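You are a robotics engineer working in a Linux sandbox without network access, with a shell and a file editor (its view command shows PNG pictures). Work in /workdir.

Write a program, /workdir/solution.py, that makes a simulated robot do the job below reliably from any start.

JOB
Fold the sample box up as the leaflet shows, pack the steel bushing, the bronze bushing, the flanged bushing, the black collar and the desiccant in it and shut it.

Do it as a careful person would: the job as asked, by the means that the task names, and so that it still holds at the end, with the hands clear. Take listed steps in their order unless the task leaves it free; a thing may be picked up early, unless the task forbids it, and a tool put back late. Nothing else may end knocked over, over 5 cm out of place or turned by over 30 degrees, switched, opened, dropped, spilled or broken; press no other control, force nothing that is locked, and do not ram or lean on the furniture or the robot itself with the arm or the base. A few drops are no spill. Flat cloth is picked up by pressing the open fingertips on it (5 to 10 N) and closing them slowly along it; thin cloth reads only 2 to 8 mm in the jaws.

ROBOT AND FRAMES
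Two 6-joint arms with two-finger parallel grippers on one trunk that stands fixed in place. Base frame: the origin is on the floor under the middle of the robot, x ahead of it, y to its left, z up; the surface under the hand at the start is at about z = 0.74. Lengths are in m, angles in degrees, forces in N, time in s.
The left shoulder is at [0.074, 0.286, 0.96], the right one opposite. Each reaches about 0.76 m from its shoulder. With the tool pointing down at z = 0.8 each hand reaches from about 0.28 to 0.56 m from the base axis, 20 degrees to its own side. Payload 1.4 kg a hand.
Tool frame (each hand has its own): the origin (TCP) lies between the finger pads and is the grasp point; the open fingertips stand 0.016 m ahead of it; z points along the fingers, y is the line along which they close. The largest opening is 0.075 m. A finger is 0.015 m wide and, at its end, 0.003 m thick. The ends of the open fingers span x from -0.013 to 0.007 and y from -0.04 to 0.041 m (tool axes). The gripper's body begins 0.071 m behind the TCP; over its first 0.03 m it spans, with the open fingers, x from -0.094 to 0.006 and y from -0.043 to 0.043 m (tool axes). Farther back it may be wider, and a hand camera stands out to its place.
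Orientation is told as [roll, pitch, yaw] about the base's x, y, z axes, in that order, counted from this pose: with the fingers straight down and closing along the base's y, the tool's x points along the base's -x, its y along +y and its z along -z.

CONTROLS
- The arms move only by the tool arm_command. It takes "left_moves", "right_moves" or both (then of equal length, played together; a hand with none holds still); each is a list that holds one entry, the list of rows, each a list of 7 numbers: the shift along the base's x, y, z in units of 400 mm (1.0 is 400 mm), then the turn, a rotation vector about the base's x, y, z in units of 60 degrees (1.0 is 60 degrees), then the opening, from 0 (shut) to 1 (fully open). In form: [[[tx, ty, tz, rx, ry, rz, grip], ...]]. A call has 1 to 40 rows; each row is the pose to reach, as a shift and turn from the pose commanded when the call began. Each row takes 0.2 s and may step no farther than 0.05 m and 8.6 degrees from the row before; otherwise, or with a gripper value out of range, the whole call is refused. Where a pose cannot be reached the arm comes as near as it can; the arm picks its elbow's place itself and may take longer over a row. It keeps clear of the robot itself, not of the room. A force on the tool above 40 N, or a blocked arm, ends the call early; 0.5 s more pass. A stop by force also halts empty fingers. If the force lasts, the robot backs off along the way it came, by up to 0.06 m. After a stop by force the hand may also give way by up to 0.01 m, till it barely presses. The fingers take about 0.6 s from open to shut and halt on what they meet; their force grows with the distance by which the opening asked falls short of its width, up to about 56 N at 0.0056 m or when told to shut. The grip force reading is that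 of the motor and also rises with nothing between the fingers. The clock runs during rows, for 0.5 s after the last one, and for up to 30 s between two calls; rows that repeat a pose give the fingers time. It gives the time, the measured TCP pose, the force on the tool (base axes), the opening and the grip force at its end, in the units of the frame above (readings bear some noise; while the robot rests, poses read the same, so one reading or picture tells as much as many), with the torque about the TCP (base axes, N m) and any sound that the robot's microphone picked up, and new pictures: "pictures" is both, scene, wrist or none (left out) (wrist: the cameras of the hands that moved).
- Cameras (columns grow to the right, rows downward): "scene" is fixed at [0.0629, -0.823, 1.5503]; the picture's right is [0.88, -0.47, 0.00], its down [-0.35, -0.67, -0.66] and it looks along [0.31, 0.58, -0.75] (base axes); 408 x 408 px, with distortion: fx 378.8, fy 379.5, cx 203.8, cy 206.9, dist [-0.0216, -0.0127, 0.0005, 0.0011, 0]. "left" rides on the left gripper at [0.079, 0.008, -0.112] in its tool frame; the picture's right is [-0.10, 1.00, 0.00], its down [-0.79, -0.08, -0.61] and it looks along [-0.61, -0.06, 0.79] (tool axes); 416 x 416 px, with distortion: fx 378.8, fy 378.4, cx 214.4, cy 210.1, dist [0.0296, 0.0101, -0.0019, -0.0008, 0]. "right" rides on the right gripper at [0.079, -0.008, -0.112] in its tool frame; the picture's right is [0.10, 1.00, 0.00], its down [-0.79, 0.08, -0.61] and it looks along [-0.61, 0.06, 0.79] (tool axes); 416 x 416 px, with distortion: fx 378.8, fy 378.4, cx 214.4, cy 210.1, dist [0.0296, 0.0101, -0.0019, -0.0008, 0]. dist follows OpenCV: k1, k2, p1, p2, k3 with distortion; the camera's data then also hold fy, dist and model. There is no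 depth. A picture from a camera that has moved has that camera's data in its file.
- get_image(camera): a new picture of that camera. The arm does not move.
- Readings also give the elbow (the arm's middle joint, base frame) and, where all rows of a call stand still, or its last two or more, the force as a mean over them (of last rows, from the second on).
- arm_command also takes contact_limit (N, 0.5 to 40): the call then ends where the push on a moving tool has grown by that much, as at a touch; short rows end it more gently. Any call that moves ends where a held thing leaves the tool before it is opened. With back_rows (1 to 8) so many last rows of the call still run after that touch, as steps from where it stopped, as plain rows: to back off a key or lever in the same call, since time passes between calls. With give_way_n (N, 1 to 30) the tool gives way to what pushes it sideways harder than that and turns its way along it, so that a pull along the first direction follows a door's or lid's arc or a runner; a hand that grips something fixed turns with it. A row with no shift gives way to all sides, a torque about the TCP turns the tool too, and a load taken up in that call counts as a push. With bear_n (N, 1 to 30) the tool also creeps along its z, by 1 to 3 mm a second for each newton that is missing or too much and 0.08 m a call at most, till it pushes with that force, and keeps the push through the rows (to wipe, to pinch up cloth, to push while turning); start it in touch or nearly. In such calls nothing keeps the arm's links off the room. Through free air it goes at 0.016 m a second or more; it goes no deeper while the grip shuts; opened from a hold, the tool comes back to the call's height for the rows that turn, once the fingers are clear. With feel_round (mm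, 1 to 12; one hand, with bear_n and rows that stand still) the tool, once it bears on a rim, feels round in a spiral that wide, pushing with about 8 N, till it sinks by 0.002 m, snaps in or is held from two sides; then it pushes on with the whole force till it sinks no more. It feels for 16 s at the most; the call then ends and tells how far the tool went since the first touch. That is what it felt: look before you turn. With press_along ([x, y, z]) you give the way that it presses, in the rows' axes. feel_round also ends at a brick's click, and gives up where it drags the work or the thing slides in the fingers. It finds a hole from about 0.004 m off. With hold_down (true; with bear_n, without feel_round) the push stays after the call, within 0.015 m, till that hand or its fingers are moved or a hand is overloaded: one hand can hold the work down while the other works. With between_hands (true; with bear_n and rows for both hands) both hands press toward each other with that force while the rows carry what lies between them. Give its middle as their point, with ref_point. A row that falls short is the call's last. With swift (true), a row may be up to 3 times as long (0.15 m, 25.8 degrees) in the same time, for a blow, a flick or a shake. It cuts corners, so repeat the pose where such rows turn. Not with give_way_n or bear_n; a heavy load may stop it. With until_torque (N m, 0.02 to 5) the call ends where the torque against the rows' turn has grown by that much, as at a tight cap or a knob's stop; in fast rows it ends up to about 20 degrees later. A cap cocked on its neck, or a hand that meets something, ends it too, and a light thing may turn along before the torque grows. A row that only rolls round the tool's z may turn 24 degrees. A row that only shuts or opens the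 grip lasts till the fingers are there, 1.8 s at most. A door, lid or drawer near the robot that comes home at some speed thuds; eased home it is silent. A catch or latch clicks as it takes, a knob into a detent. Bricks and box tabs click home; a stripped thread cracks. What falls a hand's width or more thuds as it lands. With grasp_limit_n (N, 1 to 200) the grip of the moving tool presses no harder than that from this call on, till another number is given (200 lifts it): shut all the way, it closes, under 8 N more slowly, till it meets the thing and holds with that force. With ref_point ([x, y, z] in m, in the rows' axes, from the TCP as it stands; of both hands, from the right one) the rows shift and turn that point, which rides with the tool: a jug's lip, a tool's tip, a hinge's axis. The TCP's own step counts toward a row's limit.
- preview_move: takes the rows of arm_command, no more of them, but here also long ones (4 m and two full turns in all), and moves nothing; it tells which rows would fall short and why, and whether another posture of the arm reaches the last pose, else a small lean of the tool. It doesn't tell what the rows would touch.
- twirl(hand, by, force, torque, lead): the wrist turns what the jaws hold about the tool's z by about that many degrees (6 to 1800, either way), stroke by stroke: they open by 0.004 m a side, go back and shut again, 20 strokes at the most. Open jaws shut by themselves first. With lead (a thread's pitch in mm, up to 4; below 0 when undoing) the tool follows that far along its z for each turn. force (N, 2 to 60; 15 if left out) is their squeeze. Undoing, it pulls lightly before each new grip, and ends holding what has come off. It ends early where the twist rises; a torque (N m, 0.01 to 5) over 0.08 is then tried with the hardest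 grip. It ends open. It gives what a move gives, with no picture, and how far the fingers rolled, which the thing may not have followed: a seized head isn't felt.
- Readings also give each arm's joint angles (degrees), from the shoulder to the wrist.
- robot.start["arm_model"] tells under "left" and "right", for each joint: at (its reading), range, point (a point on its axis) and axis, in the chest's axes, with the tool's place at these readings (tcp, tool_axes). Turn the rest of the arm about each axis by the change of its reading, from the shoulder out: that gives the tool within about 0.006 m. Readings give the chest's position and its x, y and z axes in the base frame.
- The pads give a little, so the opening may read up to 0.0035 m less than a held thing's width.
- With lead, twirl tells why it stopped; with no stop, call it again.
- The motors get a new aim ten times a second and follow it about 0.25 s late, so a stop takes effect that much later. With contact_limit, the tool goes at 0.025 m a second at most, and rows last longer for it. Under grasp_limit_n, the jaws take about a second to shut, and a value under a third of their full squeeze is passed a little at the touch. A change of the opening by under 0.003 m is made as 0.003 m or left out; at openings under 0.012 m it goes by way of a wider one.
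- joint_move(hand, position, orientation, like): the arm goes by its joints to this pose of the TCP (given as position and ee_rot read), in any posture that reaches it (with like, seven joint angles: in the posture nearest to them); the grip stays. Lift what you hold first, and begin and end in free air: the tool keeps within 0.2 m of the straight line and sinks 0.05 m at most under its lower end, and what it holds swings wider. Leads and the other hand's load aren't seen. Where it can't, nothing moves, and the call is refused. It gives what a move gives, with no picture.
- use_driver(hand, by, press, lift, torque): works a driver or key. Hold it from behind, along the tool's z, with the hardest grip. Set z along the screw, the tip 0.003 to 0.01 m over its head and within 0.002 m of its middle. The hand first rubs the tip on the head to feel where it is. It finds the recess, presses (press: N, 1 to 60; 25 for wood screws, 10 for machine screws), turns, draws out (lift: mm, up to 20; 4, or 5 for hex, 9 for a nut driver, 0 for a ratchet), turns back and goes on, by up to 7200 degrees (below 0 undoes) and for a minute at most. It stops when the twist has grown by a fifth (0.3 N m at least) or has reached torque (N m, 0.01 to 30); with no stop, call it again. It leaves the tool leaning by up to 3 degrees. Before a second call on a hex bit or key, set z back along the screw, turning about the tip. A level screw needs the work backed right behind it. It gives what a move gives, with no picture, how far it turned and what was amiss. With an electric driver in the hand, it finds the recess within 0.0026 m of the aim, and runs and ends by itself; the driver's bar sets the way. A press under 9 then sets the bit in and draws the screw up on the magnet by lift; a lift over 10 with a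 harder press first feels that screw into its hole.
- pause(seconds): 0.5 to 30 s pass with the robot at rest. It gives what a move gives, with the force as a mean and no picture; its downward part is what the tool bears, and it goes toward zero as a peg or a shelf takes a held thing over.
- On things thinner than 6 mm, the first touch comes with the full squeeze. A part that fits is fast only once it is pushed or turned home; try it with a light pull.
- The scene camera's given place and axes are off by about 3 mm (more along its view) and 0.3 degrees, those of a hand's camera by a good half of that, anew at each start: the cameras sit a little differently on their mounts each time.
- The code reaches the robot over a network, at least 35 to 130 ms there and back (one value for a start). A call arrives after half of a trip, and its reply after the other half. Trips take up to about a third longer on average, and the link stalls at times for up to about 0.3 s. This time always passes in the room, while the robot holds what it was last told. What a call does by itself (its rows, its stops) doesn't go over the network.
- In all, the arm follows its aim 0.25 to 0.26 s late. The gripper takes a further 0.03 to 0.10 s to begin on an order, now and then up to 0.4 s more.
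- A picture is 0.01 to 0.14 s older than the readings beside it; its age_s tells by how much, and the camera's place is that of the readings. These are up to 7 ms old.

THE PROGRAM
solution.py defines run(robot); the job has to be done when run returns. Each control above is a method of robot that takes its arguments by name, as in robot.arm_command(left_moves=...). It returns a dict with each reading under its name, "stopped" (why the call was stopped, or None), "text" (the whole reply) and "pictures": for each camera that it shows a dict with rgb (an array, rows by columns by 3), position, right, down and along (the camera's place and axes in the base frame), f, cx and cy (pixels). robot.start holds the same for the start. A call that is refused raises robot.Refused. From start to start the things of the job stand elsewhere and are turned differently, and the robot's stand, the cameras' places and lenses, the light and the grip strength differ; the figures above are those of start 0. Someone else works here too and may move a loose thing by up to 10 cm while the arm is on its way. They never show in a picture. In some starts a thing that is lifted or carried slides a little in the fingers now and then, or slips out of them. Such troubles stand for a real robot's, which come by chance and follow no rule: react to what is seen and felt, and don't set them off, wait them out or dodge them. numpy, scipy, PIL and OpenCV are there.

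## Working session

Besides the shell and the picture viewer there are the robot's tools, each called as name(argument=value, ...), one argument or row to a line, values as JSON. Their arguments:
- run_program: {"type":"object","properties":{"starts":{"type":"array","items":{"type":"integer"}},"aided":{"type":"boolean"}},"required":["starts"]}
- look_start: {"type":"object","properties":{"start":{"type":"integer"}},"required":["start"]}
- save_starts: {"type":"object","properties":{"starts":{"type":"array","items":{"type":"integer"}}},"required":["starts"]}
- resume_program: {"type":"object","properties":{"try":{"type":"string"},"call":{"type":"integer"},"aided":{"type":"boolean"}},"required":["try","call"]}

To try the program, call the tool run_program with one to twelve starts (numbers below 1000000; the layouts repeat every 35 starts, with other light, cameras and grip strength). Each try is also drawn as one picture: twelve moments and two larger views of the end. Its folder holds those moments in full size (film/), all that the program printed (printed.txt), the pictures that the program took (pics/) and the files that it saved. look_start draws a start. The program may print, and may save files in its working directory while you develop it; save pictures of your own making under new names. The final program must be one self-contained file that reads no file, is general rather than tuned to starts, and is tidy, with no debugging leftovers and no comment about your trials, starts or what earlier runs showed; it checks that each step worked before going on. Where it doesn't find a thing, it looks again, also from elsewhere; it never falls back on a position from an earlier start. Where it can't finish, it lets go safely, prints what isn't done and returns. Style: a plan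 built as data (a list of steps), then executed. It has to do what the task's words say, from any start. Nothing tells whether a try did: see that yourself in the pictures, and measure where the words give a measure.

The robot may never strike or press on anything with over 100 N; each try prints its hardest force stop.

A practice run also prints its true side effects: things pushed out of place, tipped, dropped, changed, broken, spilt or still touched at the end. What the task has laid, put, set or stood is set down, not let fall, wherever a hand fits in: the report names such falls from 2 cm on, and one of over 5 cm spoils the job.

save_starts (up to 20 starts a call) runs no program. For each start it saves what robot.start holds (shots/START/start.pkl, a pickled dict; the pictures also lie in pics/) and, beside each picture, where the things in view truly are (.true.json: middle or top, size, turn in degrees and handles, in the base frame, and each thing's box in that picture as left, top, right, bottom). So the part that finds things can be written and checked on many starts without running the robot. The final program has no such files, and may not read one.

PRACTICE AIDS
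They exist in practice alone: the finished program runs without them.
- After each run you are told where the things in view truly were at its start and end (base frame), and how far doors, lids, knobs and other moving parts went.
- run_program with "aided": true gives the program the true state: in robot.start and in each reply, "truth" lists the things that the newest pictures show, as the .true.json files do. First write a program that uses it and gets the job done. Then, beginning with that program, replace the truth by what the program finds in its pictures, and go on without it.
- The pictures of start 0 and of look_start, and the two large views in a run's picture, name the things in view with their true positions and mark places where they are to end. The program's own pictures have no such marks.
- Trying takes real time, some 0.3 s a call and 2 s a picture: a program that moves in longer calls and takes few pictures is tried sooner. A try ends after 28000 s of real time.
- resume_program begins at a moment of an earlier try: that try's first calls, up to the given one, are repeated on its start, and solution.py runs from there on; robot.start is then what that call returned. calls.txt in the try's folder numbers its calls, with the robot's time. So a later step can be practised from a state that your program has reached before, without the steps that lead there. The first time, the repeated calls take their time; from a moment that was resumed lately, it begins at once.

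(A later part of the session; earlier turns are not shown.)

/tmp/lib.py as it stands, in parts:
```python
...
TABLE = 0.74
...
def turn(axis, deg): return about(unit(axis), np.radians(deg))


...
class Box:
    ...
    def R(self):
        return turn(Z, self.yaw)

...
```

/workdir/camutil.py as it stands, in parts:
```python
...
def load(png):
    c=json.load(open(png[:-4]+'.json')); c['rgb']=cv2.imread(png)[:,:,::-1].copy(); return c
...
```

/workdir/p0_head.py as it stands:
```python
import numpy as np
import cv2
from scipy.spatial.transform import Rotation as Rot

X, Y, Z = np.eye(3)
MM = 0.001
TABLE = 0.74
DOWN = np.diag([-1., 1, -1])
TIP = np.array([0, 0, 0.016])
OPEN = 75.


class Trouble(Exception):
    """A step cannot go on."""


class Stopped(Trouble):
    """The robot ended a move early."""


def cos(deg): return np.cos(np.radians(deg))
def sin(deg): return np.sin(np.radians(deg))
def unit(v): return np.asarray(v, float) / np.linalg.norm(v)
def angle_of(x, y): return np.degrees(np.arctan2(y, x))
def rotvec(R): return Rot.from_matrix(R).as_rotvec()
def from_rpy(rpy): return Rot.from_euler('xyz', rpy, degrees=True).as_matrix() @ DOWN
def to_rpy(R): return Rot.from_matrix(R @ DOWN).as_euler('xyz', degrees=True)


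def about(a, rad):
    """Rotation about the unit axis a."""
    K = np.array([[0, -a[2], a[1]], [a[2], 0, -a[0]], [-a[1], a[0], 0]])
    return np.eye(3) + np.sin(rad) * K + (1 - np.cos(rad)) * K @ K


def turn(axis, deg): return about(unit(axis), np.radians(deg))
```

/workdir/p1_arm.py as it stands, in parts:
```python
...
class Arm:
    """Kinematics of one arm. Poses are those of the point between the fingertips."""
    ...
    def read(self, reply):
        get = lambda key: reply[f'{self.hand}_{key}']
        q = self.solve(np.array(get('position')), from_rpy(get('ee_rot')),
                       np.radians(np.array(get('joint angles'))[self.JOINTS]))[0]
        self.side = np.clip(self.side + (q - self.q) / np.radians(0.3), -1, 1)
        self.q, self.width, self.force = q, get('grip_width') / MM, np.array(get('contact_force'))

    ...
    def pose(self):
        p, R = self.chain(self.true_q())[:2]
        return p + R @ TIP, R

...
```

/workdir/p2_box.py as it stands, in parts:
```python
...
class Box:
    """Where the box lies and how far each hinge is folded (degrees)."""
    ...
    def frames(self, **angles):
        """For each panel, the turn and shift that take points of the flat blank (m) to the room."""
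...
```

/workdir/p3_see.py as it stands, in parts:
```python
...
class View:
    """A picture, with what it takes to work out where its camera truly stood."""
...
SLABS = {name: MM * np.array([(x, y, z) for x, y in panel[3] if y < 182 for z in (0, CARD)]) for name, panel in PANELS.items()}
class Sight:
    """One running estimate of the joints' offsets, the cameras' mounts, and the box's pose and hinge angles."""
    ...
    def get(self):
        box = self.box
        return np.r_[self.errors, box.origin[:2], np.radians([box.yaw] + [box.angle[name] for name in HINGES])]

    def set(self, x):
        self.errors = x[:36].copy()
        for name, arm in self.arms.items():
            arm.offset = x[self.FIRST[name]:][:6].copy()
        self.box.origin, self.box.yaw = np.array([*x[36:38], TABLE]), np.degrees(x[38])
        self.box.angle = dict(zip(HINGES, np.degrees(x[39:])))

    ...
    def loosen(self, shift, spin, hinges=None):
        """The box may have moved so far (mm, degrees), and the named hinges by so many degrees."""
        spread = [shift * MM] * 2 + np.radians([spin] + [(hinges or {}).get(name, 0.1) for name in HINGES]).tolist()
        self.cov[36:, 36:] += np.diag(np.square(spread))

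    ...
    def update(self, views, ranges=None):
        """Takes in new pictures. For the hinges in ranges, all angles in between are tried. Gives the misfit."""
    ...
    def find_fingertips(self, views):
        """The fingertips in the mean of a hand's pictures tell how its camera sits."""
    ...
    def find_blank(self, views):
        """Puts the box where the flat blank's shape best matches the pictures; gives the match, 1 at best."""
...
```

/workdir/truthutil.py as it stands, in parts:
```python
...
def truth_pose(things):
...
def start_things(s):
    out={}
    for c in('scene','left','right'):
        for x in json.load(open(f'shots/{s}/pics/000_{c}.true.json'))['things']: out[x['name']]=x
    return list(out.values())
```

```bash
cd /workdir && sed -n 1,20p e1.py | cut -c1-220; echo ...; tail -15 e1.py | cut -c1-220; ls old; cat truthutil.py camutil.py mont.py; ls runs | tail -5; ls runs/079_start18; cat runs/079_start18/calls.txt | tail -3
```

```text
E4=F+('near side','far side')
def hold_base(job, lean=30, press=18):
    hand, box = job.right, job.box
    w = dict(p=box.at(-18, -55, CARD + 2), R=box.R @ turn(X, lean) @ DOWN, grip=0)
    hand.travel(dict(w, p=w['p'] - 0.07 * w['R'][:, 2]))
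    hand.move(dict(w, p=w['p'] + 0.008 * Z), settle=1)
    hand.move(w, dict(push=-press * Z, at=0, rows=3))

class Front:
    def __init__(self, job, x=-30, pitch=28):
        self.job, self.hand, self.box, self.x, self.pitch = job, job.left, job.box, x, pitch
        self.origin, self.axes = self.box.origin.copy(), self.box.R

    def span(self, t2, roll, w, force=(0, 0), **k):
        m = np.array(t2) - w / 2 * np.array([cos(roll), sin(roll)])
        pitch = np.interp(roll, [-50, 0], [12, self.pitch])
        R = self.axes @ turn(X, roll) @ turn(Y, -pitch) @ DOWN
        return dict(dict(p=self.origin + self.axes @ [self.x, *m] * MM - R[:, 2] * 5.5 * sin(pitch) * MM, R=R, grip=w, ramp=True, push=self.axes @ [0, *force]), **k)

    def outside(self, panel, y, front, off=0, force=0, roll=-55):
...
        hand.move(*first()[1:], pictures='both'); self.rep('under')
        for w, p in zip(arc(), path):
            hand.persist(w, pictures='both')
            if p[1] > 10: self.rep('%d %d' % p[:2])

def run(robot):
    job=Job(robot,ns=89,fs=89,top=82,nfe=90,ffe=90,fr=89,nbe=84,fbe=84,nw=86,fw=83,fl=94,bk=90,lid=86,**{'in':97}); box=job.box
    lid=Lid(job); front=Front(job,x=-30,pitch=25); left,hand=job.left,job.right
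    lid.rep('re')
    left.persist(front.span((130,80),-45,10),pictures='both'); lid.rep('left')
    for f in (3,6,10):
        hand.persist(dict(lid.behind(90,90,105,2,15,f),rows=4),pictures='both'); lid.rep('F%d'%f)
    hand.wait(10)
    hand.persist(dict(push=[0,0,0],rows=3),lid.behind(90,90,105,70,15),pictures='both'); lid.rep('off')
    hand.wait(30); job.look('both'); lid.rep('end')
e_flatten.py
e_lid_079.py
e_lock_068.py
motion.py
pre.py
import json,numpy as np
def truth_pose(things):
    d={x['name']:x for x in things}; c=np.array(d['sample box']['centre'])
    A=[];B=[]
    M={'back wall':[0,-.1053],'front wall':[0,.1053],'right side':[-.1202,0],'left side':[.1202,0],'wall top':[0,.1322],'inner wall':[0,.1585],'right back ear':[-.12,-.1047],'right front ear':[-.12,.1074],'left front ear':[.12,.1074],'left back ear':[.12,-.1047],'lid':[0,-.2051],'right lid wing':[-.1101,-.2083]}
    A.append([0,0]);B.append(c[:2])
    for k,v in M.items():
        if 'sample box '+k in d: A.append(v);B.append(d['sample box '+k]['centre'][:2])
    A=np.array(A)@[1,1j];B=np.array(B)@[1,1j]
    r=np.sum((B-B.mean())*np.conj(A-A.mean()));r/=abs(r);t=B.mean()-r*A.mean()
    return np.array([t.real,t.imag]),np.angle(r)
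def start_things(s):
    out={}
    for c in('scene','left','right'):
        for x in json.load(open(f'shots/{s}/pics/000_{c}.true.json'))['things']: out[x['name']]=x
    return list(out.values())
import json,numpy as np,cv2
def load(png):
    c=json.load(open(png[:-4]+'.json')); c['rgb']=cv2.imread(png)[:,:,::-1].copy(); return c
def KD(c): return np.array([[c['f'],0,c['cx']],[0,c['fy'],c['cy']],[0,0,1.]]),np.array(c['dist'],float)
def proj(c,P):
    K,D=KD(c); R=np.array([c['right'],c['down'],c['along']]); Q=(np.asarray(P,float).reshape(-1,3)-np.array(c['position']))@R.T
    x=Q[:,0]/Q[:,2];y=Q[:,1]/Q[:,2];r=x*x+y*y;k=1+D[0]*r+D[1]*r*r
    u=x*k+2*D[2]*x*y+D[3]*(r+2*x*x);v=y*k+D[2]*(r+2*y*y)+2*D[3]*x*y
    o=np.stack([K[0,0]*u+K[0,2],K[1,1]*v+K[1,2]],1); o[(Q[:,2]<0.01)|(r>1.5)]=-1e4
    return o
def rect(c,o,ex,ey,w,h,res):
    u,v=np.meshgrid(np.arange(w),np.arange(h)); P=np.array(o)+res*(u[...,None]*np.array(ex)+v[...,None]*np.array(ey))
    m=proj(c,P).reshape(h,w,2).astype(np.float32); return cv2.remap(c['rgb'],m[...,0],m[...,1],cv2.INTER_CUBIC)
def grid(im,step,x0,y0,dx,dy):
    im=im.copy()
    for k,u in enumerate(range(0,im.shape[1],step)):
        im[:,u]=im[:,u]*0.6+np.array([0,100,100]);cv2.putText(im,str(x0+k*dx),(u+1,10),0,0.35,(255,0,0))
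    for k,v in enumerate(range(0,im.shape[0],step)):
        im[v]=im[v]*0.6+np.array([0,100,100]);cv2.putText(im,str(y0+k*dy),(1,v-1),0,0.35,(255,0,0))
    return im
import sys
from PIL import Image, ImageDraw
def mont(files,out,cols=4,scale=1.0,labels=None):
    ims=[Image.open(f).convert('RGB') for f in files]
    w=int(max(i.width for i in ims)*scale);h=int(max(i.height for i in ims)*scale)
    rows=(len(ims)+cols-1)//cols
    M=Image.new('RGB',(w*cols,h*rows))
    for k,i in enumerate(ims):
        i=i.resize((int(i.width*scale),int(i.height*scale)),Image.LANCZOS)
        ImageDraw.Draw(i).text((3,3),labels[k] if labels else files[k][-28:],fill=(255,255,0))
        M.paste(i,(w*(k%cols),h*(k//cols)))
    M.save(out)
if __name__=='__main__':
    mont(sys.argv[4:],sys.argv[1],int(sys.argv[2]),float(sys.argv[3]))
075_start18
076_start18
077_start18
078_start18
079_start18
calls.txt
film
film.png
pics
printed.txt
solution.py
719 1429.3 s arm_command
720 1459.9 s pause
721 1460.7 s arm_command
```

View /workdir/start0/pics/000_scene.png

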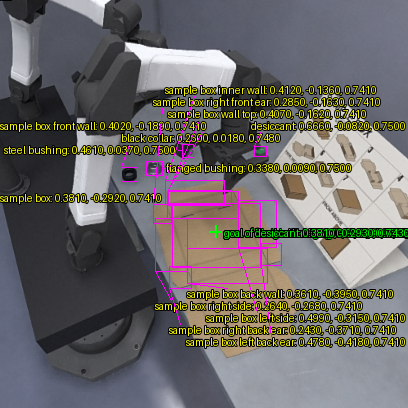

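```bash
cd /workdir && cat > t11.py <<'EOF'
import pickle,time
for f in ('p0_head.py','p1_arm.py','p2_box.py','p3_see.py'): exec(open(f).read())
from truthutil import *
np.set_printoptions(precision=2,suppress=True,linewidth=200)
for s in (12,18,13):
    L=pickle.load(open(f'runs/008_start{s}/log.pkl','rb')); st=pickle.load(open(f'shots/{s}/start.pkl','rb'))
    arms={h:Arm(st,h) for h in('left','right')}; box=Box(); S=Sight(arms,box)
    v=[View('scene',st['pictures']['scene'])]; S.find_blank(v); S.loosen(15,5); S.update(v); V={'left':[],'right':[]}
    for e in L:
        if isinstance(e,tuple):
            if 'left_position' in e[2]:
                for a in arms.values(): a.read(e[2])
            if e[2].get('pictures') and e[0] in e[2]['pictures'] and arms[e[0]].width>70: V[e[0]].append(View(e[0],e[2]['pictures'][e[0]],arms[e[0]]))
    for h in ('right','left'):
        t=time.time(); S.find_fingertips(V[h]); k=S.FIRST[h]; m0=S.errors[k+6:k+9]*1000; mis=S.update(V[h]); p,y=truth_pose(start_things(s))
        print(s,h,len(V[h]),'mis%.3f'%mis,np.degrees(arms[h].offset),m0,S.errors[k+6:k+9]*1000,np.degrees(S.errors[k+9:k+12]),'box',(box.origin[:2]-p)*1000,'%.1f'%(box.yaw-np.degrees(y)),'%.1fs'%(time.time()-t))
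EOF
python3 t11.py; cat v/cal.txt; cat runs/008_start18/solution.py | tail -40
```

```text
(12, 'left') : [-0.85, 1.38, -1.34, 1.77, -0.36, -0.48] , # [ 0.9  4.9 -4.4  0.6  0.2 -0. ] 1.51
(12, 'right') : [0.73, 0.64, -0.98, 1.36, 3.39, 0.41] , # [-3.1  4.   3.3  0.3 -0.1 -0. ] 2.16
(18, 'left') : [0.1, 0.59, -1.28, 1.05, 0.35, 1.37] , # [ 4.6  0.1  1.8  0.1 -1.6 -0. ] 2.09
(18, 'right') : [-1.06, 0.85, -1.47, 2.03, -0.98, 2.88] , # [ 0.5 -0.9 -0.1 -0.5  0.1  0. ] 1.32
(13, 'left') : [-0.15, 0.98, -1.25, 0.85, -0.46, -5.51] , # [ 0.1  2.  -1.5  0.3 -0.2 -0. ] 1.45
(13, 'right') : [1.12, 0.62, -1.5, 1.87, 3.44, -2.77] , # [-1.5  1.3  4.3  0.  -0.  -0.1] 1.3
            a,B,P,A=s.fk(q,True)
            e=np.r_[p-a,0.2*Rot.from_matrix(R@B.T).as_rotvec()]
            if np.linalg.norm(e)<1e-5:break
            J=np.vstack([np.cross(A,a-P).T,0.2*A.T])
            d=np.linalg.solve(J.T@J+1e-4*np.eye(6),J.T@e)
            q=np.clip(q+d*min(1,0.4/np.abs(d).max()),s.rng[:,0],s.rng[:,1])
        return q,np.linalg.norm(e)
    def margin(s,q): return np.degrees(np.minimum(q-s.rng[:,0],s.rng[:,1]-q).min())
def run(robot):
    b=Bot(robot); log=[robot.start]
    o,B=truth_pose(robot.start['truth'])
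    W=lambda x,y,z:o+B@np.array([x,y,z])/1000
    rng=np.random.default_rng(1)
    park={'left':[0.25,0.5,0.95],'right':[0.25,-0.5,0.95]}
    for h in park:
        r=robot.joint_move(hand=h,position=park[h],orientation=[0,0,0]); b.last=r; b.cmd[h]=[np.array(park[h]),rpy2R([0,0,0]),1]
        log.append((h,list(b.cmd[h]),r))
    print(r['text'])
    for h in('right','left'):
        K=Kin(robot.start,h); q=np.radians(np.array(b.last[h+'_joint angles'])[K.IDX]); n=0
        while n<28:
            p=W(rng.uniform(-140,140),rng.uniform(-260,140),rng.uniform(50,120))
            if p[0]>0.53: continue
            t=rng.uniform(0,50);az=rng.uniform(-np.pi,np.pi)
            R=rv([np.cos(az),np.sin(az),0],t)@rpy2R([0,0,rng.uniform(-110,110)])
            q1,e=K.ik(p,R,q)
            if e>1e-4 or K.margin(q1)<8 or np.abs(q1-q).max()>1.5: continue
            cam=p+R@[0.079,0,-0.112]; d=R@[-0.45,0,0.89]; hit=cam+d*(0.74-cam[2])/d[2]; hb=B.T@(hit-o)
            if cam[2]<0.85 or abs(hb[0])>0.14 or not -0.29<hb[1]<0.16: continue
            m=int(np.abs(q1-q).max()/0.12)+2
            way=[K.fk(q+(q1-q)*k/m) for k in range(1,m+1)]
            if min(w[0][2] for w in way)<0.785 or max(w[0][0] for w in way)>0.55: continue
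            g=[1,0,0.5][n%3]
            r=b.go(**{h:[(*w,g) for w in way]+[(None,None)]},pictures='wrist'); log.append((h,list(b.cmd[h]),r)); q=q1;n+=1
            ex=[k for k in r if 'reach' in k or 'short' in k]
            if ex: print(ex,r[ex[0]])
        b.go(**{h:[(b.cmd[h][0]+[0,0,0.06],None)]})
        r=robot.joint_move(hand=h,position=park[h],orientation=[0,0,0]); b.last=r; b.cmd[h]=[np.array(park[h]),rpy2R([0,0,0]),1]
    log.append(('scene',None,robot.get_image(camera='scene')))
    pickle.dump(log,open('log.pkl','wb'))Traceback (most recent call last):
  File "/workdir/t11.py", line 13, in <module>
    if e[2].get('pictures') and e[0] in e[2]['pictures'] and arms[e[0]].width>70: V[e[0]].append(View(e[0],e[2]['pictures'][e[0]],arms[e[0]]))
                                                             ~~~~^^^^^^
KeyError: 'scene'
```

```bash
cd /workdir && sed -i "s/if e\[2\].get('pictures') and e\[0\] in/if e[0] in arms and e[2].get('pictures') and e[0] in/" t11.py && python3 t11.py
```

```text
12 right 10 mis0.010 [ 0.52  0.65 -0.68  1.7   3.55  0.15] [-1.35  2.65 -0.45] [-1.18  2.84 -0.22] [ 0.03 -0.15 -0.06] box [-3.2  -3.98] 0.1 0.8s
12 left 10 mis0.017 [-0.02  1.03 -1.02  1.42 -0.01  0.3 ] [ 2.34  2.73 -0.69] [ 2.87  3.14 -0.86] [ 0.09 -0.11  0.  ] box [-2.26 -5.07] -0.1 1.0s
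18 right 10 mis0.006 [-0.63  0.73 -0.61  0.42 -0.85  3.14] [0.01 2.28 0.15] [ 0.3   2.32 -0.17] [ 0.   -0.02 -0.01] box [2.24 3.82] -0.0 0.9s
18 left 10 mis0.016 [-0.08  0.58 -0.82 -0.45  0.42  1.08] [-0.7  -0.59 -0.3 ] [ 0.27 -0.25  0.03] [ 0.08 -0.45  0.01] box [ 5.47 -2.58] -0.4 1.1s
13 right 10 mis0.011 [ 1.12  0.33 -0.69  2.17  3.94 -2.44] [0.96 0.3  0.74] [ 1.07 -0.19  1.44] [-0.23 -0.16 -0.08] box [-5.32 -7.01] -0.4 0.9s
13 left 10 mis0.016 [ 0.72  0.97 -1.4   0.89 -0.42 -4.81] [-0.16 -0.37 -0.26] [-0.07 -0.53 -0.38] [-0.13 -0.02  0.05] box [-4.81 -7.3 ] -0.4 1.1s
```

```bash
cd /workdir && cat >> t11.py <<'EOF'
        old={(12,'left'):[-0.85,1.38,-1.34,1.77,-0.36,-0.48],(12,'right'):[0.73,0.64,-0.98,1.36,3.39,0.41],(18,'left'):[0.1,0.59,-1.28,1.05,0.35,1.37],(18,'right'):[-1.06,0.85,-1.47,2.03,-0.98,2.88],(13,'left'):[-0.15,0.98,-1.25,0.85,-0.46,-5.51],(13,'right'):[1.12,0.62,-1.5,1.87,3.44,-2.77]}[s,h]
        a=arms[h]; D=[]
        for w in V[h]:
            a.q,a.side=w.q,w.side; new=box.R.T@(a.pose()[0]-box.origin); keep=a.offset; a.offset=np.radians(old); o=turn(Z,np.degrees(y)).T@(a.pose()[0]-[*p,TABLE]); a.offset=keep; D.append((new-o)*1000)
        print('    diff',np.mean(D,0),np.std(D,0),'sd',np.degrees(np.sqrt(np.diag(S.cov)[k:k+6])))
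EOF
python3 t11.py
```

```text
12 right 10 mis0.010 [ 0.52  0.65 -0.68  1.7   3.55  0.15] [-1.35  2.65 -0.45] [-1.18  2.84 -0.22] [ 0.03 -0.15 -0.06] box [-3.2  -3.98] 0.1 0.8s
    diff [ 1.35  0.61 -1.47] [0.76 0.48 0.67] sd [0.39 0.21 0.36 0.28 0.22 0.34]
12 left 10 mis0.017 [-0.02  1.03 -1.02  1.42 -0.01  0.3 ] [ 2.34  2.73 -0.69] [ 2.87  3.14 -0.86] [ 0.09 -0.11  0.  ] box [-2.26 -5.07] -0.1 0.9s
    diff [-0.61  0.75  1.  ] [0.78 0.64 0.55] sd [0.24 0.25 0.41 0.31 0.27 0.33]
18 right 10 mis0.006 [-0.63  0.73 -0.61  0.42 -0.85  3.14] [0.01 2.28 0.15] [ 0.3   2.32 -0.17] [ 0.   -0.02 -0.01] box [2.24 3.82] -0.0 0.7s
    diff [-1.6  -1.19 -2.45] [1.19 0.81 0.94] sd [0.41 0.26 0.37 0.34 0.27 0.38]
18 left 10 mis0.016 [-0.08  0.58 -0.82 -0.45  0.42  1.08] [-0.7  -0.59 -0.3 ] [ 0.27 -0.25  0.03] [ 0.08 -0.45  0.01] box [ 5.47 -2.58] -0.4 0.9s
    diff [-2.16  1.06 -0.77] [1.01 0.71 1.31] sd [0.21 0.22 0.39 0.33 0.25 0.31]
13 right 10 mis0.011 [ 1.12  0.33 -0.69  2.17  3.94 -2.44] [0.96 0.3  0.74] [ 1.07 -0.19  1.44] [-0.23 -0.16 -0.08] box [-5.32 -7.01] -0.4 0.8s
    diff [ 1.98  3.82 -1.1 ] [0.49 1.41 0.8 ] sd [0.45 0.25 0.38 0.32 0.34 0.36]
13 left 10 mis0.016 [ 0.72  0.97 -1.4   0.89 -0.42 -4.81] [-0.16 -0.37 -0.26] [-0.07 -0.53 -0.38] [-0.13 -0.02  0.05] box [-4.81 -7.3 ] -0.4 0.9s
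    diff [-0.19  0.78  0.69] [0.31 0.41 0.12] sd [0.18 0.23 0.4  0.29 0.19 0.31]
```

```bash
cd /workdir && for r in 052 053 068 069 076 079; do echo $r $(ls runs/${r}_start18/pics/*.png | wc -l) $(ls runs/${r}_start18/pics/*.png | tail -2); done; python3 mont.py v/m.png 4 0.9 $(ls runs/052_start18/pics/*right.png | tail -14 | sed -n '1p;7p;14p') $(ls runs/053_start18/pics/*right.png | tail -1) $(ls runs/068_start18/pics/*right.png | tail -2 | head -1) $(ls runs/069_start18/pics/*right.png | tail -1) $(ls runs/076_start18/pics/*right.png | sed -n '6p') $(ls runs/079_start18/pics/*right.png | tail -1)
```

```text
052 52 runs/052_start18/pics/337_right.png runs/052_start18/pics/337_scene.png
053 23 runs/053_start18/pics/420_right.png runs/053_start18/pics/420_scene.png
068 50 runs/068_start18/pics/468_left.png runs/068_start18/pics/468_scene.png
069 41 runs/069_start18/pics/622_right.png runs/069_start18/pics/622_scene.png
076 58 runs/076_start18/pics/770_right.png runs/076_start18/pics/770_scene.png
079 12 runs/079_start18/pics/800_right.png runs/079_start18/pics/800_scene.png
```

View /workdir/v/m.png

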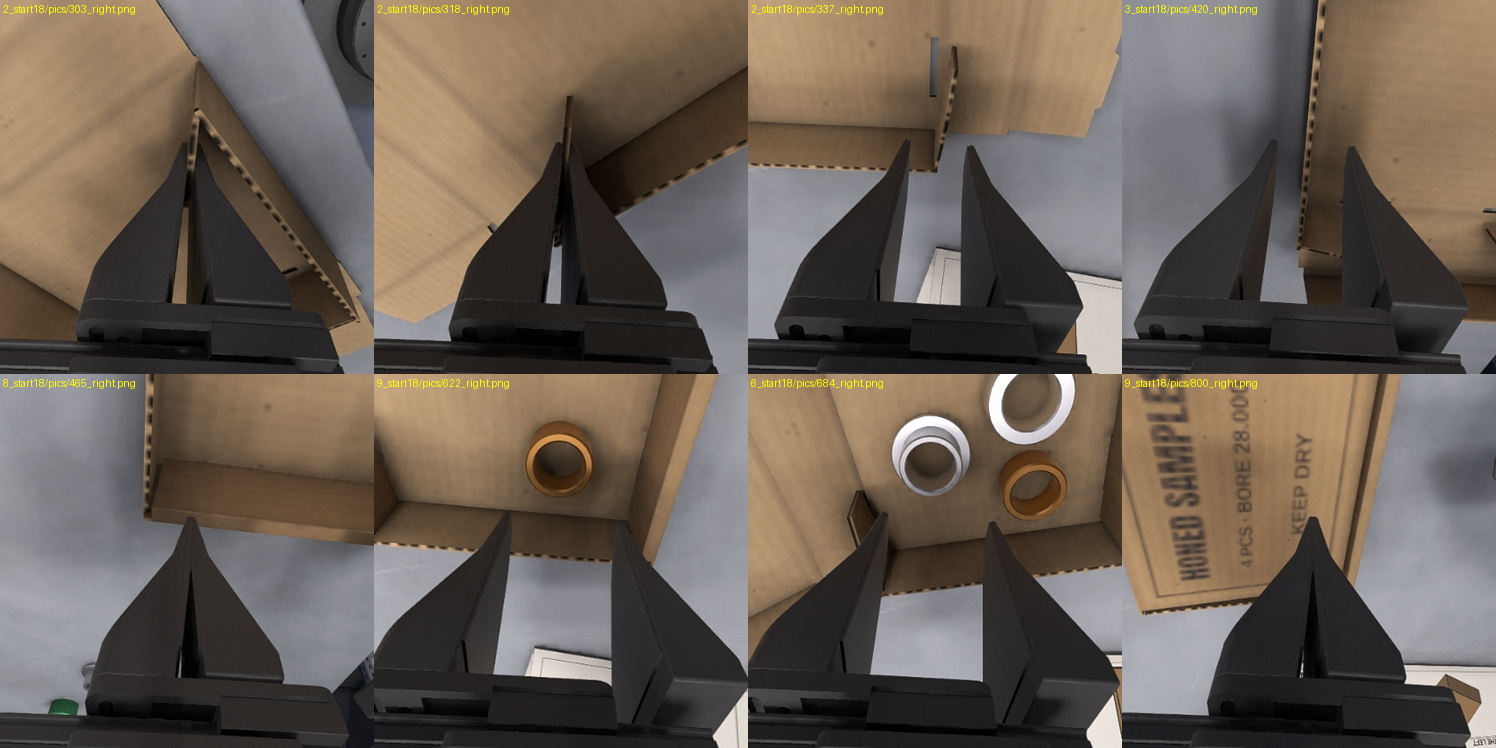

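```bash
cd /workdir && for r in 033 049 052 053 059 069 076; do echo "== $r"; awk '/^def run\(robot\)/{f=1} f' runs/${r}_start18/solution.py | cut -c1-230 | grep -v '^run=guard'; cut -c1-170 runs/${r}_start18/printed.txt | head -14; done
```

```text
== 033
def run(robot):
    job=Job(robot); job.look('both'); hand=job.right
    Crease(job,['far side'],(96.5,0),(1,0),47.3).fold()
    for names,H,out,L in ((['top','inner'],(0,132),(0,1),49.5),(['near wing'],(-91.9,-219),(-1,0),38.1),(['far wing'],(91.9,-219),(1,0),38.1),(['flap'],(0,-281.5),(0,-1),38.5)):
        Crease(job,names,H,out,L).fold()
prise c1 p0 64 16/63 19/62 22/62 7/43 t150 w74.9 F-7,-1,0 |407 -199 -2.9 0| fs=7
bend 0 c1 p0 20/22 23/18 28/15 31/14 39/10 top 42 t181 w49.5 F1,-1,0 |397 -198 -2.9 0| fs=20
bend 54 c1 p0 40/21 60/11 85/3 87/2 90/2 top 143 t217 w50.3 F3,1,0 |401 -198 -2.1 0| fs=85
prise c-1 p0 69 15/66 18/66 20/63 23/63 t245 w74.9 F0,0,-2 |401 -198 -2.4 0| top=1 in=-0
prise c-1 p0 68 15/68 19/68 22/67 0/44 t270 w74.5 F-1,-1,-2 |401 -198 -2.4 0| top=1 in=-0
prise c-1 p0 70 16/69 19/69 21/66 0/43 t296 w74.9 F0,0,-1 |401 -199 -2.7 0| top=1 in=-0
prise c-1 p0 68 16/68 19/67 22/67 25/64 t321 w74.9 F0,-1,-1 |401 -197 -2.7 0| top=1 in=-0
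prise c-1 p0 69 16/67 19/66 21/66 0/43 t346 w74.9 F-1,0,-2 |401 -197 -2.7 0| top=1 in=-0
prise c1 p0 65 15/64 18/64 21/62 24/61 t375 w74.9 F3,-1,-1 |401 -197 -2.7 0| nw=9
bend 0 c1 p0 18/24 25/16 31/12 36/11 54/7 top 58 t405 w50.3 F0,-1,-1 |409 -201 -1.8 0| nw=31
bend 48 c-1 p8 86/2 86/2 86/2 87/2 88/2 top 134 t446 w49.9 F0,-1,-2 |404 -200 -0.9 0| nw=80
prise c1 p0 61 15/59 18/58 20/58 7/33 t472 w74.9 F-4,1,0 |402 -199 -1.1 0| fw=7
bend 0 c1 p0 21/19 25/15 30/12 33/12 41/10 top 43 t503 w50.3 F-1,1,-3 |394 -201 -0.8 0| fw=21
bend 54 c-1 p0 48/14 73/6 85/2 87/2 89/2 top 144 t545 w49.9 F4,0,0 |408 -200 -1.8 0| fw=85
== 049
def run(robot):
    job=Job(robot); job.look('both')
    A=(14,20,26,32,38,44,50)
    c=Crease(job,['top','inner'],(0,132),(0,1),49.5); c.prise(24,15,9,A)
    c=Crease(job,['near wing'],(-91.9,-219),(-1,0),38.1); c.prise(24,15,7,A)
    c=Crease(job,['far wing'],(91.9,-219),(1,0),38.1); c.prise(24,15,12,A)
    c=Crease(job,['flap'],(0,-281.5),(0,-1),38.5); c.prise(24,12,7,A)
prise c-1 p0 60 15/60 22/59 28/58 29/47 34/46 40/46 47/46 t375 w74.9 F0,0,-1 |392 -204 -1.3 0| top=3 in=12
prise c1 p0 43 15/42 21/42 27/42 32/41 36/35 41/35 46/35 t415 w74.9 F3,0,0 |392 -204 -1.1 0| nw=21
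prise c1 p0 50 15/49 4/34 4/33 4/33 4/33 4/33 4/33 t459 w74.9 F-5,0,1 |390 -203 -1.3 0| fw=4
prise c1 p0 50 15/49 21/48 28/48 34/47 41/46 48/44 50/39 t500 w74.9 F1,1,-1 |391 -202 -1.6 0| fl=25
== 052
def run(robot):
    job=Job(robot,ns=83,fs=84,top=3,**{'in':12}); job.look('both'); box=job.box
    shift_box(job,0.395,-0.26,2)
    for s,e in (('near','front'),('near','back'),('far','back'),('far','front')): fold_ear(job,s,e)
shift t516 w30.4 F-1,0,-1 |398 -262 2.6 0| top=3 in=12 fl=25 ns=83 nw=21 fs=85 fw=4
ear 29 23/90/2 53/90/2 84/91/3 113/91/3 138/91/3 top 140 t550 w24.2 F0,0,-2 |397 -261 2.6 0| nfe=82 ns=84
ear 29 21/89/4 52/89/4 82/90/3 114/90/2 139/90/2 top 140 t584 w24.2 F1,0,-2 |401 -264 1.6 0| nbe=83 ns=84
ear 29 20/90/-1 49/90/-2 79/90/-2 109/91/-2 134/92/-2 top 136 t618 w24.2 F0,-1,-2 |406 -258 -2.4 0| fbe=81 fs=85
ear 29 22/89/-1 51/89/-1 81/89/-1 111/90/-1 137/90/-1 top 138 t653 w24.2 F0,1,-2 |405 -258 -1.0 0| ffe=82 fs=85
== 053
def run(robot):
    job=Job(robot,ns=84,fs=85,top=3,nfe=82,ffe=82,**{'in':12}); job.look('both'); box=job.box
    c=Crease(job,['top','inner'],(-18,132),(0,1),49.5)
    for k in range(3):
        if c.angle>60: break
        c.bend(54)
    job.show('inner')
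    shift_box(job,0.40,-0.24,0)
    straddle(job,19); straddle(job,55)
    shift_box(job,0.40,-0.19,0,(0.01,0.012,3))
    erect(job,'near'); erect(job,'far'); job.look('both'); job.show('ready')
bend 54 c-1 p0 31/25 53/12 86/2 88/2 90/2 top 143 t689 w49.9 F0,0,-2 |407 -263 -1.5 0| top=5 in=77
inner t689 w49.9 F0,0,-2 |407 -263 -1.5 0| top=5 in=77 ns=84 nfe=81 nbe=83 fs=85 ffe=81 fbe=80
inset 14 end 62 n 7/7
up t719 w74.9 F0,-1,-1 |408 -276 -1.5 0| fr=8 top=5 in=77 ns=84 nfe=81 nbe=83 fs=85 ffe=81 fbe=80
inset 14 end 55 n 18/18
up t757 w74.9 F-4,-1,0 |407 -288 -1.1 0| fr=33 top=5 in=77 ns=82 nfe=83 nbe=82 fs=83 ffe=82 fbe=80
shift t771 w30.4 F0,-2,-1 |400 -189 -0.6 0| fr=32 top=5 in=77 ns=82 nfe=83 nbe=82 fs=85 ffe=82 fbe=80
erect t788 w30.4 F0,-1,-2 |396 -190 -1.5 0| ns=84
erect t804 w30.4 F0,1,-1 |395 -189 -1.0 0| fs=85
ready t805 w30.4 F0,0,-2 |395 -189 -1.0 0| fr=31 top=5 in=77 ns=84 nfe=83 nbe=82 nw=21 fs=85 ffe=82 fbe=80
== 059
def run(robot):
    job=Job(robot,ns=84,fs=85,top=5,nfe=82,ffe=82,**{'in':43}); job.look('both'); box=job.box
    hold_base(job); job.look('both'); job.show('held')
    f=Front(job); f.lift(); f.lock()
held t712 w0.0 F0,-1,19 |389 -234 -0.5 0| top=5 in=43 ns=84 nfe=81 nbe=83 nw=21 fs=85 ffe=81 fbe=80 fw=4
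at [158  19] [156  17] w46 [-4  3  0] |389 -234 -0.5 0| fr=0 top=5 in=43 ns=84 fs=85
pinched [135  27] [136  30] w2 [-4  7  2] |389 -233 -0.6 0| fr=1 top=12 in=75 ns=84 fs=85
top [108  70] [106  75] w2 [-4 12 -1] |389 -233 -0.6 0| fr=57 top=6 in=37 ns=83 fs=83
back [136  50] [136  49] w2 [ 1 -5 -2] |389 -233 -0.6 0| fr=26 top=5 in=44 ns=83 fs=83
free [136  95] [130 100] w30 [ 0  0 -2] |389 -233 -0.6 0| fr=26 top=5 in=44 ns=83 fs=83
at [104  44] [104  43] w72 [-1  1 -3] |389 -233 -0.6 0| fr=26 top=5 in=44 ns=83 fs=83
pushed [66 74] [77 63] w72 [-4 10  2] |389 -233 -0.6 0| fr=66 top=5 in=44 ns=82 fs=82
z43 r-55 G15 [75 60] [87 47] w52 [-1  6  4] |389 -233 -0.6 0| fr=50 top=5 in=63 ns=82 fs=82
z43 r-25 G15 [70 52] [76 47] w49 [-3  7  3] |389 -233 -0.6 0| fr=64 top=8 in=76 ns=81 fs=81
z42 r0 G15 [66 44] [68 44] w48 [-2  8  3] |389 -233 -0.6 0| fr=79 top=10 in=83 ns=81 fs=81
z28 r0 G15 [67 30] [76 33] w48 [-3  5 12] |389 -233 -0.6 0| fr=72 top=13 in=97 ns=83 fs=83
z20 r0 G15 [72 22] [77 31] w48 [-1 -4 12] |389 -233 -0.6 0| fr=71 top=13 in=98 ns=84 fs=84
z18 r0 G15 [78 20] [77 32] w48 [ 0 -6 11] |389 -233 -0.6 0| fr=69 top=13 in=98 ns=84 fs=84
== 069
def run(robot):
    job=Job(robot,ns=89,fs=89,top=89,nfe=90,ffe=90,fr=89,nbe=82,fbe=80,nw=21,fw=4,**{'in':90}); box=job.box
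    job.parts={'steel bushing':np.array([.452,.182]),'bronze bushing':np.array([.378,.263]),'flanged bushing':np.array([.555,.176]),'black collar':np.array([.534,.37]),'desiccant':np.array([.618,.286])}
    park(job.left); job.look('both'); job.show('start')
    A=(14,20,26,32,38,44)
    for c in (Crease(job,['near wing'],(-91.9,-219),(-1,0),38.1), Crease(job,['far wing'],(91.9,-219),(1,0),38.1), Crease(job,['flap'],(-20,-281.5),(0,-1),38.5)):
        for k in range(5):
            if c.angle>70: break
            if c.angle<8: c.prise(24,14,7,A)
            else: c.bend(48,sink=140)
    job.look('both'); job.show('wings')
    for name,slot in zip(('steel bushing','bronze bushing','flanged bushing','black collar','desiccant'),(2,0,3,4,1)):
        pack(job,name,box.at(*SLOTS[slot],0)[:2])
    park(job.left); job.look('both'); job.show('packed')
start t894 w0.0 F-1,0,0 |393 -186 -2.7 0| fr=89 top=89 in=90 fl=25 ns=89 nfe=90 nbe=82 nw=21 fs=89 ffe=90 fbe=80 fw=4
bend 48 c1 p-8 30/26 61/9 86/2 88/2 90/2 lean 137 137/3 139/3 top 140 t941 w49.5 F0,-1,-1 |387 -187 -2.9 0| nw=83
prise c1 p0 46 17/45 23/44 8/32 8/32 8/32 8/32 t982 w74.9 F-5,0,0 |384 -185 -3.6 0| fw=8
bend 0 c1 p0 22/20 26/16 31/13 34/12 49/7 top 52 t1013 w49.5 F0,1,-1 |370 -186 -3.0 0| fw=27
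bend 48 c-1 p0 80/4 86/2 86/2 88/2 89/2 lean 137 136/3 139/3 top 139 t1056 w50.3 F1,0,-1 |381 -186 -4.2 0| fw=83
bend 48 c1 p0 51/15 85/3 86/2 87/2 89/2 lean 137 137/3 139/3 top 140 t1096 w49.9 F0,-1,-2 |382 -180 -3.9 0| fl=83
wings t1097 w49.9 F0,0,-3 |382 -180 -3.9 0| fr=89 top=88 in=91 fl=83 ns=89 nfe=90 nbe=82 nw=83 fs=89 ffe=90 fbe=79 fw=83
steel left tilt0 w43.3 [-0. -1. -4.] [-3.  1.]
steel right tilt0 w43.3 [-2.  1. -4.] [-4. -4.]
bronz left tilt0 w37.1 [ 5. -4. -2.] [-6.  1.]
bronz right tilt0 w37.4 [-0.  0. -4.] [ 2. -3.]
ERR the left arm does not reach [0.6 0.2 0.8]
== 076
def run(robot):
    job=Job(robot,ns=89,fs=89,top=82,nfe=90,ffe=90,fr=89,nbe=84,fbe=84,nw=83,fw=83,fl=83,bk=36,**{'in':97}); box=job.box
    job.parts={'steel bushing':np.array([.452,.182]),'bronze bushing':np.array([.378,.263]),'flanged bushing':np.array([.555,.176]),'black collar':np.array([.534,.37]),'desiccant':np.array([.618,.286])}
    p,R=job.left.arm.pose(); back=unit((job.left.arm.points[0]-p)*[1,1,0])
    job.left.move(dict(p=p+0.06*Z+0.03*back),dict(p=p+0.07*Z+0.17*back))
    park(job.left)
    PARK['right']=box.at(0,-60,130)
    for name,slot in zip(('steel bushing','bronze bushing','flanged bushing','black collar','desiccant'),(1,0,3,4,2)):
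        pack(job,name,box.at(*SLOTS[slot],0)[:2])
    park(job.left); job.look('both'); job.show('packed')
    lid=Lid(job); job.right.travel(dict(p=box.at(-20,-200,200),R=DOWN),height=0.19); lid.backstop(); lid.close()
steel left tilt0 w43.3 [ 3. -2. -4.] [-3.  4.]
steel right tilt0 w43.7 [-0. -1. -5.] [ 3. -6.]
bronz left tilt0 w37.4 [-4.  4. -1.] [ 2. -3.]
bronz right tilt0 w37.4 [-1.  0. -4.] [ 2. -3.]
flang left tilt0 w35.1 [-0.  0. -5.] [-1. -2.]
flang right tilt0 w35.5 [-1. -1. -4.] [ 1. -4.]
black left tilt0 w46.0 [ 4. -5. -3.] [-3.  2.]
black right tilt0 w46.0 [ 1.  1. -4.] [-0. -2.]
desic left tilt20 w36.3 [ 0.  0. -3.] [-5.  2.]
desic right tilt0 w36.3 [-5. -1.  0.] [-3. -4.]
packed t1368 w44.5 F0,0,-2 |382 -181 -3.9 0| fr=90 top=82 in=98 bk=36 fl=83 ns=89 nfe=90 nbe=84 nw=83 fs=89 ffe=90 fbe=84 fw=83
stop [77 43] [75 42] w16 [ 0  0 -3] |382 -181 -3.9 0| fr=90 top=82 in=98 ns=89 fs=89
reach 15 15 0
under [ -23 -220   87] [ 3 -3  0] |382 -181 -3.9 0| bk=36 lid=1 fl=83 nw=83 fw=83 nbe=84 fbe=84 fr=90
```

```bash
cd /workdir && cat > t12.py <<'EOF'
import pickle
for f in ('p0_head.py','p1_arm.py','p2_box.py','p3_see.py'): exec(open(f).read())
from truthutil import *
names=['steel bushing','bronze bushing','flanged bushing','black collar','desiccant']; sizes=set()
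for s in range(35):
    T=start_things(s); p,y=truth_pose(T); b=Box(); b.origin=np.array([*p,TABLE]); b.yaw=np.degrees(y)
    P=np.vstack([SLABS[n]@R.T+t for n,(R,t) in b.frames().items()]); d={x['name']:x for x in T}
    st=pickle.load(open(f'shots/{s}/start.pkl','rb'))
    for n in names:
        if n in d: sizes.add((n,tuple(d[n]['size'])))
    print(s,'%d,%d,%d'%(*p*1000,b.yaw),'minx',int(P[:,0].min()*1000),'|',' '.join('%d,%d'%tuple(np.array(d[n]['centre'][:2])*1000) if n in d else '?' for n in names))
print(sizes); print(set(x['name'] for s in range(35) for x in start_things(s) if 'sample' not in x['name']))
EOF
python3 t12.py
```

```text
0 381,-291,-11 minx 203 | 461,37 490,-59 338,9 260,18 666,-82
1 434,-155,-26 minx 201 | 429,216 329,265 389,115 444,329 300,65
2 511,-194,13 minx 345 | 413,177 375,106 493,368 538,107 461,88
3 475,-253,2 minx 327 | 459,195 541,221 418,116 676,-57 600,54
4 404,-230,28 minx 223 | 456,292 408,170 617,-90 461,9 ?
5 459,-146,-19 minx 251 | 447,103 622,43 566,134 493,211 530,47
6 402,-214,20 minx 227 | 522,94 579,191 457,203 410,43 265,78
7 472,-131,37 minx 285 | 686,183 404,323 463,151 548,161 ?
8 463,-286,-22 minx 244 | 562,-28 392,102 700,34 444,-42 401,33
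9 408,-196,-11 minx 229 | 327,36 400,209 299,121 428,39 539,16
10 487,-67,16 minx 318 | 510,173 372,334 640,224 544,325 642,154
11 530,-160,-24 minx 304 | 471,97 390,153 341,305 580,148 545,313
12 437,-13,7 minx 281 | 454,340 310,275 342,196 442,202 540,214
13 483,-102,11 minx 320 | 308,70 284,165 456,194 428,98 372,194
14 529,-173,-15 minx 335 | 435,232 370,121 387,-10 529,66 596,159
15 490,-294,12 minx 326 | 580,79 476,153 598,161 391,211 405,57
16 336,-188,-1 minx 191 | 428,284 444,173 572,204 274,129 453,41
17 481,-276,23 minx 304 | 320,25 538,7 574,187 650,0 ?
18 439,-50,-7 minx 275 | 452,182 378,263 555,176 534,370 618,286
19 467,-227,-2 minx 320 | 631,-86 466,159 530,-14 419,27 701,61
20 460,-152,4 minx 310 | 611,99 511,140 377,90 595,229 718,209
21 486,-199,32 minx 302 | 583,240 426,132 671,137 513,91 652,60
22 459,-203,-13 minx 271 | 482,165 364,97 574,156 452,12 584,71
23 421,-213,3 minx 271 | 528,21 587,95 492,191 334,130 367,18
24 437,-227,-29 minx 196 | 334,55 424,124 434,53 525,4 617,64
25 498,-4,21 minx 322 | 541,197 413,176 415,259 684,44 496,269
26 452,-253,-13 minx 264 | 442,-12 574,244 581,28 400,155 262,206
27 508,-230,-13 minx 319 | 501,-7 479,189 671,197 428,63 577,138
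28 411,-187,8 minx 253 | 411,40 645,136 339,98 527,32 601,37
29 478,-141,-21 minx 263 | 539,106 657,130 602,250 485,251 371,139
30 476,-86,21 minx 301 | 380,265 357,99 654,285 456,152 529,292
31 413,-118,-31 minx 167 | 407,137 654,118 502,284 490,194 381,206
32 381,-255,7 minx 225 | 268,98 516,17 572,117 588,-7 315,185
33 368,-282,-5 minx 215 | 371,169 411,-73 502,60 305,-48 392,85
34 407,-271,9 minx 247 | 327,-66 478,116 530,3 578,-77 665,15
{('flanged bushing', (0.048, 0.048, 0.021)), ('steel bushing', (0.044, 0.044, 0.02)), ('black collar', (0.047, 0.047, 0.017)), ('desiccant', (0.038, 0.038, 0.02)), ('bronze bushing', (0.038, 0.038, 0.021))}
{'flanged bushing', 'desiccant', 'steel bushing', 'black collar', 'bronze bushing'}
```

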